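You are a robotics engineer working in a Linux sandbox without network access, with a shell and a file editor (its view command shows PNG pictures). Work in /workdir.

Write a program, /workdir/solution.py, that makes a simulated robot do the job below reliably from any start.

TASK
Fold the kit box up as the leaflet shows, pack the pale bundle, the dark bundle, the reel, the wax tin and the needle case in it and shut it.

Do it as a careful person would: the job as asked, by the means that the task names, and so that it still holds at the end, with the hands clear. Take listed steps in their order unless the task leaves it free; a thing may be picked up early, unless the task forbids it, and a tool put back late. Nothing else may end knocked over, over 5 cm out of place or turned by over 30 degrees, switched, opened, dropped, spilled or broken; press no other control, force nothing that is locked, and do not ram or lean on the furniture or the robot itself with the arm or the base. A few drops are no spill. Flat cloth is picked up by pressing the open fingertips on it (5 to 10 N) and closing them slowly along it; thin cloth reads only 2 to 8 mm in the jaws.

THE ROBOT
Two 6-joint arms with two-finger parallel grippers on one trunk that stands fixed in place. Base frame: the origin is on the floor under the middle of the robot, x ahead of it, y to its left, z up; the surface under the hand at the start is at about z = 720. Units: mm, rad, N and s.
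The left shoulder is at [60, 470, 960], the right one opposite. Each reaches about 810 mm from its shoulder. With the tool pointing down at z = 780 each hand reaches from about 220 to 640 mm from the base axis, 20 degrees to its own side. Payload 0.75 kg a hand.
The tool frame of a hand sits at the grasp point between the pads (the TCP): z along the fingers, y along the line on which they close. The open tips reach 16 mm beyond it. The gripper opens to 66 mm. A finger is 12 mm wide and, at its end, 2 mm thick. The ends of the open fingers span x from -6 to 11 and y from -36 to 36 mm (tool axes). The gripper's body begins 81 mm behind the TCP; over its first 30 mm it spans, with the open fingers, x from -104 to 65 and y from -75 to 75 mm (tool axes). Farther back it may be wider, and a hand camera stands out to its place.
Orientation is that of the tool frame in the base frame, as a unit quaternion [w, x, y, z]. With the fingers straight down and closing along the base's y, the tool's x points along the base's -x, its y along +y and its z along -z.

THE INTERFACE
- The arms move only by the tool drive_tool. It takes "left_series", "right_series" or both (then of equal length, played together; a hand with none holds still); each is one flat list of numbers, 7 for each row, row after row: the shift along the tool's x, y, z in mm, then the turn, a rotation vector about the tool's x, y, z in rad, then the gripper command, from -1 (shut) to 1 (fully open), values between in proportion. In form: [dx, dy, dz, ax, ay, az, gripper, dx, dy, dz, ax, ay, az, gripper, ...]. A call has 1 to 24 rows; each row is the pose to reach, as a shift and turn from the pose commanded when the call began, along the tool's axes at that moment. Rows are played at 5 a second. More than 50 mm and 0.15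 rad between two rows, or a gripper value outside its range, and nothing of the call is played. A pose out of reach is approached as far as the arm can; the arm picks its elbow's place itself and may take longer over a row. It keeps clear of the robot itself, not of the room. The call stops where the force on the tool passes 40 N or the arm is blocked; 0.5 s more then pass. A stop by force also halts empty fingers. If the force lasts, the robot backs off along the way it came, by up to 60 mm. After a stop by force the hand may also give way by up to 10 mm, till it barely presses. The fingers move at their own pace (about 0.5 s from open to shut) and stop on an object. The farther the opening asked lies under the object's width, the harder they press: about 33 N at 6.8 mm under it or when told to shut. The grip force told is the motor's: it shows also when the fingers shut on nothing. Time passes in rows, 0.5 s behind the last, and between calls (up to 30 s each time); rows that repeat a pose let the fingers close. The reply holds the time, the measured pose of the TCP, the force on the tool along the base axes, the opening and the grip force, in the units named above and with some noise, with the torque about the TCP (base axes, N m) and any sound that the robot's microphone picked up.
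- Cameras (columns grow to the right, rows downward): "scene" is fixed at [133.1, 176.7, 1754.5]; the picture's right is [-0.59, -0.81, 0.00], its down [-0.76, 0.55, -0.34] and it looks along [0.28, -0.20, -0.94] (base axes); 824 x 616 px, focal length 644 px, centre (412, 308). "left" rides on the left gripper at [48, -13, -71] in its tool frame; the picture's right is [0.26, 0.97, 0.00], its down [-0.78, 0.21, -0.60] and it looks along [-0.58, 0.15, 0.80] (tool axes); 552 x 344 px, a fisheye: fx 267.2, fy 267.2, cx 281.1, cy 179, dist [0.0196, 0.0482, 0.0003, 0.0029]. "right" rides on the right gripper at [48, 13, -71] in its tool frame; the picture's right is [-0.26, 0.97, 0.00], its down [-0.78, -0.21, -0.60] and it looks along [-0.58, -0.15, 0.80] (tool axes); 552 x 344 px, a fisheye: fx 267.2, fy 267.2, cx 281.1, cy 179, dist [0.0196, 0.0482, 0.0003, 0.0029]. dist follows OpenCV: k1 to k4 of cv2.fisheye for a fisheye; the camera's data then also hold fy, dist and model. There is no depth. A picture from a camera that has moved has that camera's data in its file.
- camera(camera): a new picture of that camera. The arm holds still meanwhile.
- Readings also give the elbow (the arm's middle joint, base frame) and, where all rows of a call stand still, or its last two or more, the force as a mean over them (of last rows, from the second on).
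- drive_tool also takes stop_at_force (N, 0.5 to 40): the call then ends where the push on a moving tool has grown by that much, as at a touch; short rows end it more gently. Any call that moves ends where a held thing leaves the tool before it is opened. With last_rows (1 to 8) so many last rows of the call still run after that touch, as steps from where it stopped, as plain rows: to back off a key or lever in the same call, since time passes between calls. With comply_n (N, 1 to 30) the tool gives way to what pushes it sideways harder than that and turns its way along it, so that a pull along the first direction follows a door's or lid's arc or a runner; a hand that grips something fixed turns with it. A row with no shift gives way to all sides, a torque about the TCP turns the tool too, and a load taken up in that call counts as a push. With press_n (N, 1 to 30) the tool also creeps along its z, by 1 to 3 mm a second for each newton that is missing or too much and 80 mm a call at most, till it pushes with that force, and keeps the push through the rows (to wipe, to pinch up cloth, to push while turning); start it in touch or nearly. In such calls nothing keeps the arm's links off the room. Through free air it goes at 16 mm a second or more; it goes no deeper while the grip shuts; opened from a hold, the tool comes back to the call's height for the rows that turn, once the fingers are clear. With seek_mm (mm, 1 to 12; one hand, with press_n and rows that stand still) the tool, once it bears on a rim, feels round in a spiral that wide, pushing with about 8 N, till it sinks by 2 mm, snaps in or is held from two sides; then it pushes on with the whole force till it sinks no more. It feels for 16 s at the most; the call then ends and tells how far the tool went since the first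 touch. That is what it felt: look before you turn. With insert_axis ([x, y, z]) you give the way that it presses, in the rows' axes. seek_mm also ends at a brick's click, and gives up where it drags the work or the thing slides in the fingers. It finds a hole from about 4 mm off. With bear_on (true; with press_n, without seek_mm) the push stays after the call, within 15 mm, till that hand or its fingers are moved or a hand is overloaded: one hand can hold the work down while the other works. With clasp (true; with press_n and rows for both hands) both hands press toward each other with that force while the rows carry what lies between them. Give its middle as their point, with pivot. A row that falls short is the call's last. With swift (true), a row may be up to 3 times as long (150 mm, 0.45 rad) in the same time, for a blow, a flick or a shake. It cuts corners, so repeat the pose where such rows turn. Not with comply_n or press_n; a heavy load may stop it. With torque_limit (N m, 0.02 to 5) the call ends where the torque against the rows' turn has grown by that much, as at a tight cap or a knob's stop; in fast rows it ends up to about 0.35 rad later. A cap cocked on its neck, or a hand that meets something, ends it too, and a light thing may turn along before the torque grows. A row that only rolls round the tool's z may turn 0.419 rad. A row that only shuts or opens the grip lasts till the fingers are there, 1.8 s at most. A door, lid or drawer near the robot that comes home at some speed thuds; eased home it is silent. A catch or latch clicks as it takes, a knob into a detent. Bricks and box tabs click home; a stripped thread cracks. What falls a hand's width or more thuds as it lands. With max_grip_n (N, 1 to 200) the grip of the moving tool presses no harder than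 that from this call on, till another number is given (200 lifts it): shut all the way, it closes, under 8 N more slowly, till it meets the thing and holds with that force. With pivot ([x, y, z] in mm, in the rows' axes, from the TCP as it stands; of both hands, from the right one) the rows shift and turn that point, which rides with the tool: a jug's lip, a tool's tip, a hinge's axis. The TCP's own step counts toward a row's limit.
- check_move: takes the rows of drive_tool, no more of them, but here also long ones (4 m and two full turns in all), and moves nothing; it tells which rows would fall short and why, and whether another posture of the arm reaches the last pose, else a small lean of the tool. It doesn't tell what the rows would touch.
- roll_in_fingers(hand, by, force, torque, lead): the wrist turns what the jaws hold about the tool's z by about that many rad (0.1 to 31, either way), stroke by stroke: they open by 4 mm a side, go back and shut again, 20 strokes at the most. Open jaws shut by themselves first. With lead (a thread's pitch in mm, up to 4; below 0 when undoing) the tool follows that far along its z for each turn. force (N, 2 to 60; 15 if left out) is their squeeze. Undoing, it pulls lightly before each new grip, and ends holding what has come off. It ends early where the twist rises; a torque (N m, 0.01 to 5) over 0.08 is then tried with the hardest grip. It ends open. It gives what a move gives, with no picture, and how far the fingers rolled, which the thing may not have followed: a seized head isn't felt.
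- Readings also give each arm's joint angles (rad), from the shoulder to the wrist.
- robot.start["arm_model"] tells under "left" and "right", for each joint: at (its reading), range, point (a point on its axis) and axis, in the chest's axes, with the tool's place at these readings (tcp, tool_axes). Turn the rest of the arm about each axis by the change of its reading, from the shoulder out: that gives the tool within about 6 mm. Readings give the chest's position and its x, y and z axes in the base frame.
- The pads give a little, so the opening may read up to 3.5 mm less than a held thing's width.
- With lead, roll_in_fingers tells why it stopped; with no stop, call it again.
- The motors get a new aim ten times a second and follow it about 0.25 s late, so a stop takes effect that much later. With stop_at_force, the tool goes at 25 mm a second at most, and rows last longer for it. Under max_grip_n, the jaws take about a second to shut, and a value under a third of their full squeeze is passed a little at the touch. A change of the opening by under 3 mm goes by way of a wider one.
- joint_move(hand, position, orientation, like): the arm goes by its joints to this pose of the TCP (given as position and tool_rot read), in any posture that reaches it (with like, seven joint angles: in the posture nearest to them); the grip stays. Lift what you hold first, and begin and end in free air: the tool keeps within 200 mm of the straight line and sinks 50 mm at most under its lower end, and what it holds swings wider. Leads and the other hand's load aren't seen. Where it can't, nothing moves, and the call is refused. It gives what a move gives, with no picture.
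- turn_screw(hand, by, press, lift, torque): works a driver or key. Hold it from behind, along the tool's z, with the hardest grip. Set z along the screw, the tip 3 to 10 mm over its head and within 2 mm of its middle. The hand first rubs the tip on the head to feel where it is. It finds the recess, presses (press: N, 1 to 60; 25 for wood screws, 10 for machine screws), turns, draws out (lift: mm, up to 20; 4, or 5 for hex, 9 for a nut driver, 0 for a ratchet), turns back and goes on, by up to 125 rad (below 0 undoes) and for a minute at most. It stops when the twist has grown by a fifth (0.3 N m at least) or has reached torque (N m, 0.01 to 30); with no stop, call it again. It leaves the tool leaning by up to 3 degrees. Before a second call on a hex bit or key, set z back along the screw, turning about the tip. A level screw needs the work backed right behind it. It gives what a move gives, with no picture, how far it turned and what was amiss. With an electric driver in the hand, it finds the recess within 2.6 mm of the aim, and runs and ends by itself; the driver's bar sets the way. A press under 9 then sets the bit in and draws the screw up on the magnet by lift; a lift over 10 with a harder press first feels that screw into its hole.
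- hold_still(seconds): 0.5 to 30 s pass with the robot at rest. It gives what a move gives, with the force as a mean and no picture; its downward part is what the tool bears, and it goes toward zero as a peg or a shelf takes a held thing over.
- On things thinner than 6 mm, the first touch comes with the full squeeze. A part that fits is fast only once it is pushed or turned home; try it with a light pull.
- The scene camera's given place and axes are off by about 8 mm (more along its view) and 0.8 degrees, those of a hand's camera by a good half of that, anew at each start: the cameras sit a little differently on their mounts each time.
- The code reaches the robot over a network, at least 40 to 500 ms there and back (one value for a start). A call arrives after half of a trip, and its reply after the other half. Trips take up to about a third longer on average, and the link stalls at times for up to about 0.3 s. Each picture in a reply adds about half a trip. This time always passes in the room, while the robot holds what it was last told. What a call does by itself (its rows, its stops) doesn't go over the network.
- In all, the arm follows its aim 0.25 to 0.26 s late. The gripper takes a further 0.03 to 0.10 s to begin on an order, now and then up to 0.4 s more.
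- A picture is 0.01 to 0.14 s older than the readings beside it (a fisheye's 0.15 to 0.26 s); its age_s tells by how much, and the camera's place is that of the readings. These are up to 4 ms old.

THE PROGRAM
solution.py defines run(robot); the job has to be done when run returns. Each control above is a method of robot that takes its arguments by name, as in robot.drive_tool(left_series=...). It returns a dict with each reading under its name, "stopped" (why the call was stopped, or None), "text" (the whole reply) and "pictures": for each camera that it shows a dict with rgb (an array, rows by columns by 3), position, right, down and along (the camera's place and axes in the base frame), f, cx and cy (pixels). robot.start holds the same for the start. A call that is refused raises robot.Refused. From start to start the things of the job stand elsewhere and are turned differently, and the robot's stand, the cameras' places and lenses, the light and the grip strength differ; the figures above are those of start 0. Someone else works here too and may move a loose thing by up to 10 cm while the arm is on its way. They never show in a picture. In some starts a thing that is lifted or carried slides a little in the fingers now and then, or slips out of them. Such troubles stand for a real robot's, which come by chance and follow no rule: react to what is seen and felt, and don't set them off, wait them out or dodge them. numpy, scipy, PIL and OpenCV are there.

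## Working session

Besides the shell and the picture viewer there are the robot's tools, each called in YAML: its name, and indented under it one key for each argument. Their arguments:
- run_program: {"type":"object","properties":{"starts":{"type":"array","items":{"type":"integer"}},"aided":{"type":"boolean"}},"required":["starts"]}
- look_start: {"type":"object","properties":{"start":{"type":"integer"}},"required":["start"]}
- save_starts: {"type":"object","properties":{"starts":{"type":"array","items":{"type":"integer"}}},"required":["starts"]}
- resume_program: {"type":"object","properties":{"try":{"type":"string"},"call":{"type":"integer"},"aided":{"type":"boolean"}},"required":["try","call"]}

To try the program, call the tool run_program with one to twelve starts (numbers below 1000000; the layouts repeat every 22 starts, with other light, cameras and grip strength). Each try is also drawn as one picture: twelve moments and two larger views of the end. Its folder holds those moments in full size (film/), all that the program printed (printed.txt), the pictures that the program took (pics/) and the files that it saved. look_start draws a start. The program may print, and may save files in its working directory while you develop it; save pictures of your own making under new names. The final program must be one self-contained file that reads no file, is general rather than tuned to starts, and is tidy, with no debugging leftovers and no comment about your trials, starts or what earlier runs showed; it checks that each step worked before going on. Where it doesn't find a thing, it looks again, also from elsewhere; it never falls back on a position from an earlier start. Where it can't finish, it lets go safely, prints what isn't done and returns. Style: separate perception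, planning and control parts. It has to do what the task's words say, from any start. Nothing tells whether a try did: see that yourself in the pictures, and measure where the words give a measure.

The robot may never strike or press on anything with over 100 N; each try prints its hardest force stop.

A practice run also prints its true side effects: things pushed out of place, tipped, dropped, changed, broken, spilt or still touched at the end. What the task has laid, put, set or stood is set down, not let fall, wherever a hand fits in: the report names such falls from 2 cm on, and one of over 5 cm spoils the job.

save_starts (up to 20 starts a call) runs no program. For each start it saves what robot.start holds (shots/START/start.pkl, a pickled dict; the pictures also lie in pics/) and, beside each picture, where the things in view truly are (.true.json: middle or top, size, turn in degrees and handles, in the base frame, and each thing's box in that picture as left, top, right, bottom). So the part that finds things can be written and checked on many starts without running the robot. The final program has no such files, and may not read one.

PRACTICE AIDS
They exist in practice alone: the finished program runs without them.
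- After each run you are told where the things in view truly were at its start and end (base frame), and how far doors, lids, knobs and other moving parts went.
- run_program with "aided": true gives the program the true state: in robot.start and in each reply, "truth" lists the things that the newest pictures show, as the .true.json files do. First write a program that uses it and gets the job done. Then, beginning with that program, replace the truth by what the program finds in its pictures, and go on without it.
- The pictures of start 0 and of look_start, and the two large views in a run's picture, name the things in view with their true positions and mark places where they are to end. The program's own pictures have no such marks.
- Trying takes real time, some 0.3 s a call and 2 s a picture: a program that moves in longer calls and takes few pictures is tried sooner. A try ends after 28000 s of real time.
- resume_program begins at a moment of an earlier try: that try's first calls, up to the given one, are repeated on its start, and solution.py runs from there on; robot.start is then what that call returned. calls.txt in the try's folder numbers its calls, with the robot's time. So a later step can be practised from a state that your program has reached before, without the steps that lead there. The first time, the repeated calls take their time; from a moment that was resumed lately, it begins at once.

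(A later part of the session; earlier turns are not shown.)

```bash
cd /workdir; cat src/80_fold.py
```

```text
# ======================================================================================
# Control: folding
# ======================================================================================

class Folder:
    """Works the card with both hands: mostly one holds it down while the other folds."""

    HOLD, DRAG, CATCHES = 22.0, 12.0, 5

    def __init__(self, rig, eyes):
        self.rig, self.eyes, self.room = rig, eyes, rig.room
        self.front_hand = front_hand(self.box)
        self.lid_hand = other(self.front_hand)

    @property
    def box(self):
        return self.room.box

    def sparing_all(self, but=()):
        return self.room.sparing(name for name in self.box.standing() if name not in but)

    def on_card(self, hand, xs, ys):
        return [step for x in xs for y in ys for step in pressing_poses(self.rig.arms[hand], self.box.point(x, y, THICK))]

    def press(self, hand, step, force):
        """Come down to a step, shut the fingers and stand them on the card."""
        rig = self.rig
        rig.approach(hand, step.tool, step.opening)
        if step.opening:
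            rig.move(hand, Step(step.tool, pace=4), *[Step(step.tool, opening=0.0)] * 4)
        rig.move(hand, Step(step.tool, -2 * EZ, pace=4), Step(step.tool, -9 * EZ))
        rig.accept(hand)
        rig.move(hand, Step(raised(rig.tool(hand), -0.3), -force * EZ))

    def drag(self, place):
        """Slide the card over the table under a finger of each hand."""
        rig, hands, room = self.rig, (self.front_hand, self.lid_hand), self.sparing_all()
        start, change = self.box.place.copy(), place_change(self.box.place, place)
        spots = (-40, 200) if not self.box.standing() else (10, 200) if self.box.folds["back"] < 8 else (-30, 50)
        motion = on_table(place) @ inverse(on_table(start))
        holds = [[step for step in self.on_card(hand, [0], [y]) if rig.arms[hand].margin(rig.arms[hand].joints_for(motion @ step.tool)) > 0.05]
                 or self.on_card(hand, [0], [y]) for hand, y in zip(hands, spots)]
        first, second = plan_team(*(rig.arms[hand] for hand in hands), room, lambda step: [step], holds[1], holds[0])
        self.press(hands[0], first, self.DRAG)
        self.press(hands[1], second, self.DRAG)
        count, aims = 2 + int((np.linalg.norm(change[:2]) + 3.5 * abs(change[2])) / 10), {}
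        for hand in hands:
            held = inverse(on_table(start)) @ rig.goal(hand)
            tools = [on_table(start + change * share) @ held for share in np.linspace(0, 1, count)]
            aims[hand] = [Aim(rig.arms[hand].joints_for(b), 0.0, 4 * unit(carry(b, TIP) - carry(a, TIP)) - self.DRAG * EZ)
                          for a, b in zip(tools, tools[1:])]
        self.box.place[:] = place
        rig.play(aims)
        for _ in range(4):
            lags = {hand: rig.lag(hand) * (1, 1, 0) for hand in hands}
            if max(np.linalg.norm(lag) for lag in lags.values()) < 5:
                break
            rig.play({hand: [rig.drives[hand].aim._replace(push=rig.drives[hand].aim.push - 0.3 * lag)] * 2
                      for hand, lag in lags.items()})
        rig.play({hand: rig.line(hand, Step(raised(rig.tool(hand), 6), pace=6), Step(raised(rig.tool(hand), 70)))
                  for hand in hands})
        for hand in hands:
            rig.retire(hand)

    def stroke(self, hand, *steps):
        """Move one hand while the other, which holds the card down, leans against its push."""
        aims, held = self.rig.line(hand, *steps), self.rig.drives[other(hand)].aim
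        counter = [held._replace(push=-0.5 * goal.push * (1, 1, 0) - self.HOLD * EZ) for goal in aims]
        self.rig.play({hand: aims, other(hand): counter})

    def follow(self, hand, steps, stages, sag=np.inf):
        """Play a stroke in stages, pushing harder or less hard by how far the hand trails or leads."""
        correction = np.zeros(3)
        for stage in np.array_split(np.arange(len(steps)), min(stages, len(steps))):
            self.stroke(hand, *[steps[k]._replace(push=steps[k].push + correction) for k in stage])
            if self.rig.lag(hand)[2] < -sag:
                raise Setback("the card does not give way")
            correction = np.clip(correction - vec(0.25, 0.25, 0.8) * self.rig.lag(hand), vec(-4, -4, -8), 4)

    def team_up(self, hand, plan, holds, panels):
        """Bring one hand over the start of its stroke on these panels and the other to one of the holds; gives the style."""
        rig = self.rig
        style, hold = plan_team(rig.arms[hand], rig.arms[other(hand)], self.sparing_all(panels), plan, holds)
        self.press(other(hand), hold, self.HOLD)
        rig.approach(hand, plan(style)[0].tool, plan(style)[0].opening)
        return style

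    def let_go(self, hand, opening=None):
        rig, holder = self.rig, other(hand)
        rig.rise(hand, 60)
        rig.retire(hand)
        if opening:
            rig.accept(holder)
            rig.move(holder, Step(rig.tool(holder)), *[Step(rig.tool(holder), opening=opening)] * 4)
        rig.rise(holder, 70)
        rig.retire(holder)

    def catch_edge(self, hand, style, crease, edge, steps):
        """Slide the outer pad over the table against an edge that lies flat, and carry that along the steps."""
        rig, touch = self.rig, hook_step(style, crease, edge, 0, 0)
        rig.move(hand, hook_step(style, crease, edge, 6, 0, -4 * EZ), hook_step(style, crease, edge, 6, 0, -11 * EZ))
        for shove in (8, 10, 12, 14, 16):
            rig.accept(hand)
            self.stroke(hand, Step(shifted(rig.tool(hand), -1.5 * crease.out), -shove * crease.out - 6 * EZ))
            if (rig.tool(hand) - touch.tool)[:3, 3] @ crease.out < 1.0:
                break
        offset = carry(rig.tool(hand), TIP) - carry(touch.tool, TIP)
        rig.accept(hand)
        self.stroke(hand, *[step._replace(tool=shifted(step.tool, offset)) for step in steps])
        self.stroke(hand, Step(raised(rig.goal(hand), 5), pace=12), hook_step(style, crease, edge, 10, 30)._replace(pace=12))

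    def lift_edge(self, hand, name, offset, holds):
        """Raise a flat panel by its edge, `offset` along the card from its middle, till a finger fits under it."""
        def plan(style):
            crease = Crease(self.box, name, offset)
            return [hook_step(style, crease, crease.edge(), 6, 2)] + lift_steps(style, crease, PRELOAD)

        if self.box.folds[name] >= LIFTED:
            return
        style = self.team_up(hand, plan, holds, [name] + ears_of(name))
        for _ in range(self.CATCHES):
            if (crease := Crease(self.box, name, offset)).rest < LIFTED:
                self.catch_edge(hand, style, crease, crease.edge(), plan(style)[1:])
                self.eyes.glance(hand, [name])
        self.let_go(hand)
        if self.box.folds[name] < LIFTED:
            raise Setback("the card's edge did not come up")

    def sweep(self, hand, name, offset, holds, angle, wait=0.0):
        """Carry a lifted panel over to this angle, keep it there for a while and let it spring back."""
        crease = Crease(self.box, name, offset)

        def plan(style):
            hook = hook_step(style, crease, crease.edge(), 6, max(2, crease.edge()[2] - TABLE - 14))
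            return [hook] + [sweep_step(style, crease, value) for value in (70, 110, angle)]

        style = self.team_up(hand, plan, holds, [name] + ears_of(name))
        self.rig.move(hand, plan(style)[0])
        self.follow(hand, [sweep_step(style, crease, value) for value in [*np.linspace(crease.rest, angle, 12), *[angle] * 3]], 5)
        if wait:
            self.rig.robot.hold_still(seconds=wait)
        self.box.folds[name] = crease.rest = crease.rest_after(angle)
        back = [sweep_step(style, crease, value) for value in np.linspace(angle, crease.rest - 10, 5)[1:]]
        self.stroke(hand, *[step._replace(pace=10) for step in back[:-1]], back[-1]._replace(push=NO_PUSH))
        self.let_go(hand)

    def fold_side(self, name):
        """The hold lies in line with the lifting finger, or the card would turn."""
        hand, sign, again = self.front_hand, name[1], self.box.folds[name] > 60
        near = self.box.way(sign, 0)[0] < 0
        self.lift_edge(hand, name, 0 if near else -25, self.on_card(other(hand), [-25 * sign if near else -15 * sign], [10 * near]))
        self.sweep(hand, name, -30, self.on_card(other(hand), (-45 * sign, -20 * sign), (15, 45)), 157 + 3 * again, 6 + 6 * again)

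    def fold_wing(self, name):
        hand, sign, again = self.lid_hand, name[1], self.box.folds[name] > 60
        self.lift_edge(hand, name, 25, self.on_card(other(hand), (-20 * sign, -45 * sign), (205, 220)))
        self.sweep(hand, name, 35, self.on_card(other(hand), (-25 * sign, -50 * sign), (175, 195)), 163, 4 + 8 * again)

    def fold_flap(self):
        """The flap is folded only so far that it will spring against the front wall and hold the lid shut."""
        hand, holds = self.lid_hand, self.on_card(self.front_hand, [0], (160, 185))
        self.lift_edge(hand, "flap", 0, holds)
        self.sweep(hand, "flap", 0, holds, 103)

    def fold_ear(self, name):
        """One hand clamps the side wall, the other folds its ear."""
        side, back, again = PANELS[name].parent, name[0] == "back ear", self.box.folds[name] > 60
        hand, clamped = self.lid_hand if back else self.front_hand, self.box.folded({side: CLAMPED})
        overfold = 172 if back or again else 163
        holds = [step for y in (0, 14, 28) for step in clamping_poses(
            Crease(self.box, side), self.box.point(side[1] * SIDE_X, -y if back else y, THICK))]
        touched = [side, name] + [ear for ear in ears_of(side) if abs(self.box.folds[ear]) < 12]
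        style = self.team_up(hand, lambda style: sum(ear_steps(style, clamped, name, overfold)[:2], []), holds, touched)
        circle, squeeze, retreat = ear_steps(style, clamped, name, overfold)
        self.follow(hand, circle, 3)
        self.box.folds[name] = 94.0
        self.stroke(hand, *squeeze, *squeeze[-1:] * (1 + 10 * back))
        self.stroke(hand, *retreat)
        self.let_go(hand, 40.0)

    def raise_front(self):
        hand, crease = self.front_hand, Crease(self.box, "front")
        style = self.team_up(hand, lambda style: [hook_step(style, crease, self.box.edge(FRONT), 6, 2)]
                             + front_rise_steps(style, self.box), self.on_card(self.lid_hand, [0], (0, 25)), FRONT + EARS[:2])
        for _ in range(self.CATCHES):
            if self.box.edge(FRONT)[2] < TABLE + 10:
                self.catch_edge(hand, style, Crease(self.box, "front"), self.box.edge(FRONT), front_lift_steps(style, self.box))
                self.eyes.glance(hand, FRONT)
        if (edge := self.box.edge(FRONT))[2] >= TABLE + 10:
            height = max(2, edge[2] - TABLE - 16)
            self.rig.move(hand, hook_step(style, crease, edge, 10, height + 25), hook_step(style, crease, edge, 6, height))
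            steps = front_rise_steps(style, self.box)
            self.follow(hand, steps, 3)
            self.box.folds.update(zip(FRONT, (45.0, 12.0, 3.0)))
            self.stroke(hand, *[step._replace(push=NO_PUSH) for step in steps[-2::-1]], steps[0]._replace(push=NO_PUSH))
        self.let_go(hand)

    def roll_over(self):
        """Roll the inner wall over the front ears and push its tabs to their slots."""
        rig, hand, box = self.rig, self.front_hand, self.box
        style = self.team_up(hand, lambda style: roll_up_steps(style, box) + roll_down_steps(style, box, 40),
                             self.on_card(other(hand), [0], (45, 60)), FRONT + EARS[:2] + [("tab", s) for s in SIGNS])
        self.follow(hand, roll_up_steps(style, box), 3)
        radius = 39.5 + rig.lag(hand) @ box.way(0, sind(66), cosd(66))
        self.follow(hand, roll_down_steps(style, box, radius), 6)
        for step in roll_home_steps(style, box):
            self.stroke(hand, step, step)
        box.folds.update(dict.fromkeys(FRONT, 89.0))
        rig.accept(hand)
        self.stroke(hand, Step(shifted(rig.tool(hand), box.way(0, 8)), pace=3))
        self.let_go(hand)

    def seat_tabs(self):
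        """Press on the ridge till the tabs click home."""
        rig, hand = self.rig, self.front_hand
        self.press(hand, easiest_step(rig.arms[hand], self.room, ridge_poses(self.box)), 12)
        for force in (18, 24):
            rig.move(hand, *[Step(rig.goal(hand), -force * EZ)] * 2)
        rig.rise(hand)
        rig.retire(hand)

    def lift_lid(self):
        """Crease the back wall, so that the lid stays off the table."""
        rig, hand = self.rig, self.lid_hand
        style = self.team_up(hand, lambda style: flap_steps(style, self.box), self.on_card(self.front_hand, [0], (-40, -20, 0)),
                             ["flap"] + BACK + WINGS)
        over, around, grip, *steps = flap_steps(style, self.box)
        rig.move(hand, over, around, *[grip] * 4)
        self.box.folds.update(back=19.0, lid=10.0)
        self.follow(hand, steps, 4, 9)
        self.stroke(hand, *steps[-2:-5:-1])
        self.stroke(hand, *[steps[-4]._replace(opening=50.0)] * 3)
        self.let_go(hand)

    def shut_lid(self):
        """One hand brings the lid over; the other holds the box, then guides the flap in behind the front wall."""
        rig, hand, holder, box = self.rig, self.lid_hand, self.front_hand, self.box
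        arm, helper = rig.arms[hand], rig.arms[holder]

        def plan(style):
            return raising_steps(style, box) + [lid_step(style, box, (90, 80))]

        style = easiest(arm, self.room, plan, SHUTTING_STYLES)
        for _ in range(2):
            tuck = easiest_step(helper, self.room, tucking_poses(box), stroke_body(arm, plan(style)[-1:]))
            style = easiest(arm, self.room, plan, SHUTTING_STYLES, stroke_body(helper, [tuck]))
        hold = max(ridge_poses(box, 40), key=lambda step: np.trace(step.tool[:3, :3].T @ tuck.tool[:3, :3]))
        steps = raising_steps(style, box)
        self.press(holder, hold, 18)
        rig.approach(hand, shifted(steps[0].tool, box.way(0, 50)), 0.0, 30, 0)
        box.folds.update(back=60.0, lid=30.0)
        for step in steps:
            rig.move(hand, step)
            if np.linalg.norm(rig.lag(hand)) > 18:
                raise Setback("the lid does not rise freely")
        rig.move(holder, Step(shifted(rig.tool(holder), box.way(0, -3, 6)), pace=6), Step(shifted(hold.tool, box.way(0, -45, 10))))
        rig.move(hand, lid_step(style, box, (90, 62)), lid_step(style, box, (90, 70)))
        self._tuck_flap(style, tuck.tool)
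        for lid, force in ((85, 5), (90, 6), (90, 12)):
            rig.move(hand, *[lid_step(style, box, (90, lid), force)] * 2)
        box.folds.update(back=89.0, lid=92.0, flap=87.0)
        rig.move(hand, Step(raised(lid_step(style, box, (90, 90)).tool, 12), pace=4))
        rig.rise(hand, 70)
        rig.retire(hand)
        rig.retire(holder)

    def _tuck_flap(self, style, tuck):
        rig, hand, holder, box = self.rig, self.lid_hand, self.front_hand, self.box
        rig.move(holder, Step(shifted(tuck, box.way(0, -42, 4))))
        rig.settle(holder)
        extra = 0.0
        for gap, force in ((24, 1), (16, 2), (8, 3), (0, 4), (0, 4)):
            rig.play({hand: rig.line(hand, lid_step(style, box, (90, 70), 1.5 + force)),
                      holder: rig.line(holder, Step(shifted(tuck, box.way(0, -gap, 4)), box.way(0, force + extra), pace=5))})
            extra = np.clip(extra - 0.15 * rig.lag(holder) @ box.way(0, 1), 0, 3)
        rig.move(holder, Step(tuck, box.way(0, 4 + extra / 2, -10), pace=3))
        for lid in (75, 80):
            rig.move(hand, lid_step(style, box, (90, lid), 5))
        rig.move(holder, Step(shifted(rig.tool(holder), box.way(0, -6, 5)), pace=5), Step(shifted(rig.tool(holder), box.way(0, -70, 30))))
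```

```bash
cd /workdir; cat src/65_strokes.py src/70_control.py
```

```text
# ======================================================================================
# Planning: the hands' poses and strokes on the card
# ======================================================================================

TIP_HALF, PAD_SLOPE = 4.75, 5.0
Style = namedtuple("Style", "lean flip")
STYLES = [Style(lean, flip) for lean in range(-40, 41, 5) for flip in SIGNS]


def finger_pose(style, direction, closing, point, offset=0.0):
    """Tool pose with the fingers along `direction`, but leaning about `closing` and turned round as the style says.

    The fingertips' foremost corners lie on a line through `point`, which is `offset` from their middle along `closing`.
    """
    fingers = turn(closing, style.lean) @ direction
    corner = TIP_HALF * np.sign(style.lean) * np.cross(fingers, closing)
    return aim(fingers, style.flip * closing, point - offset * closing - corner)


def stroke_body(arm, steps):
    return np.concatenate([arm.body(arm.joints_for(step.tool), step.opening or 0.0) for step in steps])


def softest(*rooms):
    """A little less than the least of these, the more so the nearer the others are to it."""
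    return -6 * np.logaddexp.reduce(-np.array(rooms) / 6)


def comfort(arm, steps, room, others=None):
    """How well a stroke suits an arm: about the least room (mm) that its joints and its body have left."""
    steps = [steps[0]._replace(tool=raised(steps[0].tool, 60))] + steps[:-1:1 + len(steps) // 4] + steps[-1:]
    postures = np.array([arm.joints_for(step.tool) for step in steps])
    joints = 150 * min(arm.margin(q) for q in postures) - 100 * (abs(np.diff(postures, axis=0)).max() > 2)
    if joints < -20:
        return joints - 100
    bodies = np.array([arm.body(q, step.opening or 0.0) for q, step in zip(postures, steps)])
    rooms = [joints, room.clearance(bodies[:, FINGER_BALLS:].reshape(-1, 4)).min() + 10]
    rooms.append(2 * room.finger_clearance(bodies[:, :FINGER_BALLS].reshape(-1, 4)).min())
    if others is not None:
        rooms.append(gap_between(bodies.reshape(-1, 4), others).min() - 30)
    return -10 * np.log(np.exp(-np.array(rooms + [60]) / 10).sum()) - abs(postures[:, 5]).max()


def easiest(arm, room, plan, styles=STYLES, others=None):
    """The style in which the stroke `plan(style)` suits the arm best."""
    return max(styles, key=lambda style: comfort(arm, plan(style), room, others))


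def easiest_step(arm, room, steps, others=None):
    return easiest(arm, room, lambda step: [step], steps, others)


def plan_team(arm, holder, room, plan, holds, styles=STYLES):
    """The style of the stroke `plan(style)` and the other arm's hold that suit both arms and keep them farthest apart."""
    def ranked(limb, options, steps_of):
        return sorted(((comfort(limb, steps_of(option), room), option) for option in options), key=lambda entry: -entry[0])

    strokes = [(ease, style, stroke_body(arm, plan(style) + [Step(raised(plan(style)[-1].tool, 60), opening=plan(style)[-1].opening)]))
               for ease, style in ranked(arm, styles, plan)[:14]]
    best = (-np.inf, None, None)
    for hold_ease, hold in ranked(holder, holds, lambda step: [step]):
        if hold_ease <= best[0]:
            break
        body = stroke_body(holder, [hold._replace(opening=0.0)])
        for ease, style, swept in strokes:
            if ease > best[0]:
                score = softest(ease, hold_ease, gap_between(swept, body).min() - 30)
                best = max(best, (score, style, hold), key=lambda entry: entry[0])
    return best[1:]


def pressing_poses(arm, point):
    """Poses in which the shut fingers stand on a point."""
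    ahead, poses = np.degrees(np.arctan2(*(point - arm.shoulder)[1::-1])), []
    for heading, lean, twist in itertools.product(range(-60, 41, 20), (12, 22, 30, 37, 44), range(-150, 151, 30)):
        axes = turn(EZ, ahead + arm.side * heading) @ turn(EY, -lean) @ turn(EZ, twist)
        tool = aim(-axes[:, 2], axes[:, 1], point)
        poses.append(raised(tool, TIP_HALF * abs(tool[2, 0]) + 2 * abs(tool[2, 1])))
    return [Step(tool, opening=0.0) for tool in poses]


CLAMPED = 88.0


def clamping_poses(wall, foot):
    """Poses in which the jaws take the upper part of a wall between them."""
    tip = foot + 28 * wall.ray(CLAMPED)
    return [Step(finger_pose(style, -wall.ray(CLAMPED), wall.ray(CLAMPED - 90), tip), opening=40.0) for style in STYLES]


FORK_TILT, PRELOAD, LIFT, LIFTED = 6.0, 12.0, 42.0, 10.0


def fork_step(style, crease, point, push=NO_PUSH, opening=OPEN, pace=7):
    """The open hand, tilted outward a little, with the tip of its outer pad on `point`."""
    tool = finger_pose(style, -crease.ray(90 - FORK_TILT), crease.ray(-FORK_TILT), point, opening / 2)
    return Step(tool, push, opening, pace)


def hook_step(style, crease, edge, gap, height, push=NO_PUSH):
    """The outer pad stands `gap` outside a panel's edge, its tip `height` over the table."""
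    return fork_step(style, crease, vec(*edge[:2], TABLE + height) + gap * crease.out, push, pace=4)


def lift_steps(style, crease, preload):
    """The outer pad carries a panel's edge up by friction."""
    return [fork_step(style, crease, crease.at(angle, crease.reach) - THICK / 2 * crease.ray(angle + 90),
                      crease.moment(angle) / crease.reach * crease.ray(angle + 90)
                      - preload * (1 - angle / 100) * crease.ray(angle)) for angle in np.linspace(0, LIFT, 5)[1:]]


def sweep_step(style, crease, angle):
    """The outer pad holds the panel at this angle: first by its edge, later by its face."""
    overlap = crease.reach * np.interp(angle, (20, 70, 120, 150), (0.22, 0.29, 0.29, 0.22))
    pad, face = 90 - FORK_TILT - PAD_SLOPE, crease.ray(angle + 90)
    point = crease.at(angle, crease.reach) - overlap * crease.ray(max(angle, pad)) - THICK / 2 * face
    point[2] = max(point[2], TABLE + 2)
    lever = crease.reach - (overlap if angle > pad else 0)
    push = crease.moment(angle) / lever * face - np.interp(angle, (40, 80), (4, 2)) * crease.ray(angle)
    return fork_step(style, crease, point, push, np.interp(angle, (45, 115), (OPEN, 26)))


def ear_steps(style, box, name, overfold):
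    """The inner finger takes an ear round its crease; then the jaws squeeze it against the side wall."""
    crease, radius = Crease(box, name), 36.0
    inward, side = unit(crease.up * (1, 1, 0)), Crease(box, PANELS[name].parent)
    hinge = crease.origin + side.ray(side.rest) * 2

    def step(along, inside, push=NO_PUSH, opening=None):
        opening = np.clip(inside + 24, 8, OPEN) if opening is None else opening
        point = hinge + along * crease.out + inside * inward
        return Step(finger_pose(style, -EZ, inward, point, opening / 2), push, opening, 8)

    def round_to(angle, force):
        way = cosd(angle) * inward - sind(angle) * crease.out
        return step(radius * cosd(angle), radius * sind(angle), force * way)

    first = crease.rest - 38
    circle = [round_to(angle, crease.moment(angle + 10) / radius) for angle in np.linspace(first, 135, 9)]
    gap = 45 * np.tan(np.radians(180 - overfold)) + 1.5
    squeeze = [step(-radius, gap + 8, opening=gap + 16), step(-radius, gap, opening=gap), step(-radius, gap, opening=gap)]
    return circle, squeeze, squeeze[:1] * 3 + [round_to(angle, 0) for angle in (135, 110, 85, 60)]


def front_lift_steps(style, box):
    """The outer pad carries the front's free edge up by friction."""
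    crease, rows = Crease(box, "front"), ((4, 3, 1), (9, 6, 3), (15, 10, 5), (23, 14, 7), (38, 19, 9))
    return [fork_step(style, crease, edge, preload * unit(crease.origin - edge) + 1.5 * EZ)
            for edge, preload in zip((box.edge(FRONT, folds) for folds in rows), (11, 10, 8, 6, 4))]


def front_rise_steps(style, box):
    """The outer pad pushes the front along till its wall stands."""
    crease, rows = Crease(box, "front"), ((22, 12, 5), (40, 17, 7), (58, 20, 8), (74, 24, 9), (86, 30, 11))
    return [fork_step(style, crease, box.edge(FRONT, folds) - 16 * crease.ray(max(sum(folds), 79)),
                      -2 * crease.out, OPEN if folds[0] < 50 else 30.0, 14)
            for folds in rows if folds[0] > crease.rest + 5]


def flap_steps(style, box):
    """The jaws take the flap, which leans outward, and lift the lid by it."""
    def step(back, lid, direction, radius=20, opening=0.0):
        flap, angle = Crease(box.folded({"back": back, "lid": lid}), "flap"), direction - back - lid
        tool = finger_pose(style, -flap.ray(angle), flap.ray(angle - 90), flap.at(angle, radius))
        return Step(tool, min(0.03 * back, 1) * EZ, opening, 12)

    first = box.folds["back"], box.folds["lid"], max(sum(box.folds[name] for name in ("back", "lid", "flap")), 58)
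    table = ((5, 2, 74), (12, 8, 85), (22, 12, 95), (34, 14, 103), (46, 15, 108), (55, 15, 110), (63, 15, 111))
    return [step(*first, 55, 34.0), step(*first, 20, 34.0), step(*first)] + [step(*row) for row in table if row[0] > first[0]]


ROLL_PIVOT = vec(1.8 - WALL_Y, WALL + THICK / 2)


def round_ridge(radius, angle):
    """Place (y, z) at this distance from the top of the upright front wall, `angle` from upright toward the inside."""
    return ROLL_PIVOT + radius * vec(sind(angle), cosd(angle))


def roll_step(style, box, place, tilt, push, sink):
    """The open hand with its inner fingertip at a place (y, z) in the box."""
    axes, inward = turn(box.way(1, 0), tilt), box.way(0, 1)
    tool = finger_pose(style, -axes @ EZ, axes @ inward, box.point(0, *place), OPEN / 2)
    return Step(tool, push * inward - sink * EZ, OPEN, 7)


def roll_up_steps(style, box):
    """The inner finger stands the front wall up and leans the inner wall over; sliding toward the ridge spares the ears."""
    start = box.local(box.edge(FRONT, back=14))[1:] - (20, 0)
    rows = ((47, -35, 1, 0), (45, 8, 1, 0), (42, 43, 0, 1), (39.5, 66, 0, 2))
    return [roll_step(style, box, start, 18, 0, 0)] + [
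        roll_step(style, box, round_ridge(radius, angle), 18, push, sink) for radius, angle, push, sink in rows]


def roll_down_steps(style, box, radius):
    """The finger takes the inner wall past the ears and goes down along it to its edge."""
    rows = ((round_ridge(radius - 3, 83), 18, 0, 3), (round_ridge(radius - 4.5, 100), 16, 0, 4),
            (round_ridge(radius - 4.5, 124), 10, -1, 4), ((-61, 22), 2, -2, 4), ((-61, 10), -4, -2, 3),
            ((-61, THICK), -4, -2, 4))
    return [roll_step(style, box, *row) for row in rows]


def roll_home_steps(style, box):
    """The finger pushes the inner wall's edge along the floor till the tabs drop into their slots."""
    rows = ((-63, 3.5, 6), (-70, 4, 11), (-76, 4.5, 12), (-79.4, 4.5, 12), (-79.4, 4.5, 6))
    return [roll_step(style, box, (y, z), -4, -push, 0) for y, z, push in rows]


def ridge_poses(box, outward=0):
    """Poses in which the shut fingertips stand across the ridge."""
    point = box.point(0, 3.5 - WALL_Y, WALL + THICK)
    return [Step(aim(box.way(sind(lean), sind(outward), -cosd(lean) * cosd(outward)), box.way(flip, 0), point), opening=0.0)
            for lean in range(-30, 31, 10) for flip in SIGNS]


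RAISING = ((20, 4), (32, 8), (46, 10), (62, 12), (76, 14), (88, 18), (90, 30), (90, 43), (90, 53))


def lid_step(style, box, folds, force=1.5):
    """The shut fingers hold the lid at these folds: from under its edge at first, later by its face."""
    (heading, twist), angle = style, sum(folds)
    lean = np.interp(angle, (20, 90, 180), (46, 40, 33))
    axes = turn(EZ, box.place[2] + heading - 90) @ turn(EY, -lean) @ turn(EZ, twist)
    contact, face = max(angle, 115 - lean), box.way(0, -sind(angle), cosd(angle))
    point = box.edge(BACK, folds) - np.interp(angle, (70, 135), (28, 80)) * box.way(0, cosd(contact), sind(contact))
    tool = aim(-axes[:, 2], axes[:, 1], point)
    return Step(shifted(tool, -TIP_HALF * abs(tool[:3, 0] @ face) * face), force * face, 0.0, 12)


def raising_steps(style, box):
    now = vec(box.folds["back"], box.folds["lid"])
    return [lid_step(style, box, folds) for folds in [now - (5, 0)] + [row for row in RAISING if sum(row) > now.sum() + 4]]


def tucking_poses(box):
    """Poses on the ridge's inner edge in which the fingers' side slopes steeply into the box."""
    poses = []
    for side, outward in ((1, 22), (-1, 31)):
        poses += [step._replace(tool=shifted(step.tool, box.way(0, 3.8, TIP_HALF * sind(outward))))
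                  for step in ridge_poses(box, outward) if side * step.tool[:3, 0] @ box.way(0, 1) > 0]
    return poses


SHUTTING_STYLES = list(itertools.product((-30, -15, 0, 15, 30), range(-180, 180, 45)))
# ======================================================================================
# Control: driving the arms
# ======================================================================================

Aim = namedtuple("Aim", "joints opening push")


class Drive:
    """One arm's commands. Its joints sag and stick, so each command leads the angles that are wanted."""

    SAG = np.radians(vec(0, 0.142, 0.12, 0, 0, 0))
    FRICTION = np.radians(vec(0.1, 0.3, 0.48, 0.2, 0.25, 0.22))
    LOAD_FRICTION = np.radians(vec(0, 0.075, 0, 0, 0, 0))
    STIFFNESS = vec(60, 300, 300, 40, 50, 30)

    def __init__(self, arm, joints):
        self.arm = arm
        self.aim = Aim(joints, OPEN, NO_PUSH)
        self.command, self.known = None, False
        self.sense = np.zeros(6)
        self.trim = np.zeros((2, 6))

    def advance(self, goal):
        """The believed tool pose to command so that the arm comes to the next aim."""
        self.sense = np.clip(self.sense + (goal.joints - self.aim.joints) / np.radians(0.03), -1, 1)
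        self.aim = goal
        frames = self.arm.links(goal.joints)
        weight = self.arm.weight(frames)
        lead = (0.85 * self.sense * (self.FRICTION + self.LOAD_FRICTION * abs(weight)) - self.SAG * weight
                + (self.trim[1] * (1 + self.sense) + self.trim[0] * (1 - self.sense)) / 2
                + self.arm.torques(frames, carry(frames[-1], TIP), goal.push) / self.STIFFNESS)
        return self.arm.links(goal.joints + lead)[-1]

    def lose_track(self, joints, tool):
        """After a stop the command lies about where the tool is."""
        self.aim, self.command, self.known = Aim(joints, self.aim.opening, NO_PUSH), tool, False

    def learn(self, joints, gain):
        """Take up what a free move fell short by."""
        short = self.aim.joints - joints
        self.trim = np.clip(self.trim + gain * short * np.array([self.sense < -0.9, self.sense > 0.9]), -0.012, 0.012)


class Rig:
    """Both arms, moved in the room's true coordinates."""

    def __init__(self, robot):
        self.robot, self.reply, self.room = robot, robot.start, Room()
        self.clicks, self.laden = 0, None
        self.arms = {hand: Arm(hand, robot.start) for hand in HANDS}
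        self.drives = {hand: Drive(arm, arm.solve(reported_pose(self.reply, hand))) for hand, arm in self.arms.items()}

    def joints(self, hand):
        return self.arms[hand].solve(reported_pose(self.reply, hand), self.drives[hand].aim.joints)

    def tool(self, hand):
        """Where the tool is."""
        return self.arms[hand].true_tool(self.joints(hand))

    def goal(self, hand):
        """Where the tool was last sent."""
        return self.arms[hand].true_tool(self.drives[hand].aim.joints)

    def lag(self, hand):
        return carry(self.tool(hand), TIP) - carry(self.goal(hand), TIP)

    def width(self, hand):
        return self.reply[hand + "_grip_width"]

    def anchor(self, hand):
        """Make the commanded pose known: rows are relative to it, and a stop changes it."""
        drive = self.drives[hand]
        command = drive.advance(drive.aim._replace(joints=self.joints(hand), push=NO_PUSH))
        x, y, z, w = Rotation.from_matrix(command[:3, :3]).as_quat().tolist()
        try:
            self.reply = self.robot.joint_move(hand=hand, position=command[:3, 3].tolist(), orientation=[w, x, y, z],
                                               like=list(self.reply[hand + "_joint angles"]))
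        except self.robot.Refused:
            return
        drive.command, drive.known = command, True

    def play(self, aims, **options):
        """Play each hand's aims, five a second."""
        rows = self._commands(aims)
        for first in range(0, len(rows), 24):
            series, before = {hand + "_series": [] for hand in aims}, {hand: self.drives[hand].command for hand in aims}
            for hand in aims:
                drive, origin = self.drives[hand], inverse(before[hand])
                for drive.command, opening in (row[hand] for row in rows[first:first + 24]):
                    step, grip = origin @ drive.command, np.clip(2 * opening / OPEN - 1, -1, 1)
                    series[hand + "_series"] += np.r_[step[:3, 3], rotation_vector(step[:3, :3]), grip].tolist()
            try:
                self.reply = self.robot.drive_tool(**series, **options)
            except self.robot.Refused as refusal:
                for hand in aims:
                    self.drives[hand].lose_track(self.joints(hand), before[hand])
                raise Setback(f"a move was refused: {refusal}")
            self.clicks += self.reply["text"].count("click")
            if self.reply["stopped"] or "short by" in self.reply["text"]:
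                for hand in HANDS:
                    self.drives[hand].lose_track(self.joints(hand), reported_pose(self.reply, hand))
                raise Setback(f"a move was cut short: {self.reply['stopped'] or 'out of reach'}")

    def _commands(self, aims):
        """Each row's commanded pose and opening for each hand; rows that would step too far are split."""
        last, rows = {hand: self.drives[hand].command for hand in aims}, []
        for k in range(max(len(series) for series in aims.values())):
            goals = {hand: series[min(k, len(series) - 1)] for hand, series in aims.items()}
            steps = {hand: inverse(last[hand]) @ self.drives[hand].advance(goal) for hand, goal in goals.items()}
            parts = 1 + int(max(max(np.linalg.norm(step[:3, 3]) / 47, np.linalg.norm(rotation_vector(step[:3, :3])) / 0.14)
                                for step in steps.values()))
            rows += [{hand: (last[hand] @ part_of(steps[hand], (part + 1) / parts), goals[hand].opening) for hand in aims}
                     for part in range(parts)]
            last = {hand: rows[-1][hand][0] for hand in aims}
        return rows

    def line(self, hand, *steps):
        """Aims along straight lines through the steps."""
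        arm, aims = self.arms[hand], [self.drives[hand].aim]
        for step in steps:
            last = aims[-1]
            previous = arm.true_tool(last.joints)
            start, shift = carry(previous, TIP), carry(step.tool, TIP) - carry(previous, TIP)
            rotation = rotation_vector(previous[:3, :3].T @ step.tool[:3, :3])
            opening = last.opening if step.opening is None else step.opening
            count = 1 + int(max(np.linalg.norm(shift) / step.pace, np.linalg.norm(rotation) / min(0.11, step.pace / 60),
                                np.linalg.norm(step.push - last.push) / 9))
            for share in np.arange(1, count + 1) / count:
                axes = previous[:3, :3] @ spin(rotation * share)
                aims.append(Aim(arm.joints_for(pose(axes, start + shift * share - axes @ TIP), aims[-1].joints),
                                last.opening + (opening - last.opening) * share,
                                last.push + (step.push - last.push) * share))
        return aims[1:]

    def swing(self, hand, postures, opening):
        """Aims along straight lines in joint space."""
        arm, joints = self.arms[hand], [self.drives[hand].aim.joints]
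        for posture in postures:
            tools = [arm.links(q)[-1] for q in np.linspace(joints[-1], posture, 13)]
            steps = [inverse(a) @ b for a, b in zip(tools, tools[1:])]
            rows = max(max(np.linalg.norm(step[:3, 3]) / 32, np.linalg.norm(rotation_vector(step[:3, :3])) / 0.1)
                       for step in steps)
            joints += list(np.linspace(joints[-1], posture, int(12 * rows) + 2)[1:])
        return [Aim(q, opening, NO_PUSH) for q in joints[1:]]

    def move(self, hand, *steps, **options):
        self.play({hand: self.line(hand, *steps)}, **options)

    def accept(self, hand):
        """Take where a hand has got to as where it was sent."""
        self.drives[hand].aim = self.drives[hand].aim._replace(joints=self.joints(hand))

    def body(self, hand):
        last = self.drives[hand].aim
        return self.arms[hand].body(last.joints, last.opening)

    def travel(self, hand, posture, opening=None):
        """Go through free air to a posture."""
        if not self.drives[hand].known:
            self.anchor(hand)
        last = self.drives[hand].aim
        opening = last.opening if opening is None else opening
        if abs(posture - last.joints).max() > 1e-3 or opening != last.opening:
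            route = plan_route(self.arms[hand], last.joints, posture, opening, self.room, self.body(other(hand)))
            self.play({hand: self.swing(hand, route, opening)})

    def approach(self, hand, tool, opening, height=70.0, gap=8.0):
        """Come from above to hover `gap` mm over a pose."""
        self.travel(hand, self.arms[hand].joints_for(raised(tool, height)), opening)
        self.move(hand, Step(raised(tool, gap), pace=16))
        self.settle(hand)

    def rise(self, hand, height=70.0):
        self.move(hand, Step(raised(self.tool(hand), 6), pace=6), Step(raised(self.tool(hand), height)))

    def retire(self, hand):
        self.travel(hand, resting_posture(self.arms[hand]))

    def settle(self, hand, within=0.7):
        """Bring a free hand to where it was sent."""
        drive = self.drives[hand]
        for _ in range(4):
            if np.linalg.norm(self.lag(hand)) < within:
                break
            goal, joints = drive.aim, self.joints(hand)
            drive.learn(joints, 0.6)
            drive.aim = goal._replace(joints=joints)
            self.play({hand: [goal, goal]})

    def look(self, camera):
        if camera in HANDS:
            self.play({camera: [self.drives[camera].aim] * 2})
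        return View(camera, self.robot.camera(camera=camera)["pictures"][camera])

    def withdraw(self):
        """After a setback: set down what is held, let go of the card and take both hands away."""
        hands = sorted(HANDS, key=lambda hand: -self.tool(hand)[2, 3])
        if self.laden:
            self._set_down()
        for hand in hands:
            if abs(self.joints(hand) - resting_posture(self.arms[hand])).max() > 0.1:
                with contextlib.suppress(Setback):
                    self._back_off(hand)
        for hand in hands:
            self.retire(hand)

    def _set_down(self):
        hand, self.laden = self.laden, None
        self.accept(hand)
        tool = self.tool(hand)
        for drop in np.arange(6, tool[2, 3] - TABLE - 16, 6):
            if self.width(hand) < 10 or self.lag(hand)[2] > 8:
                break
            self.move(hand, Step(raised(tool, -drop), pace=6))

    def _back_off(self, hand):
        self.accept(hand)
        tool = raised(self.tool(hand), 2)
        away = raised(backed(tool, 45), 10)
        self.move(hand, Step(tool), *[Step(tool, opening=np.clip(self.width(hand) + 12, 24, OPEN))] * 4)
        self.move(hand, Step(away, pace=8), Step(raised(away, max(0, TABLE + 150 - away[2, 3]))))
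```

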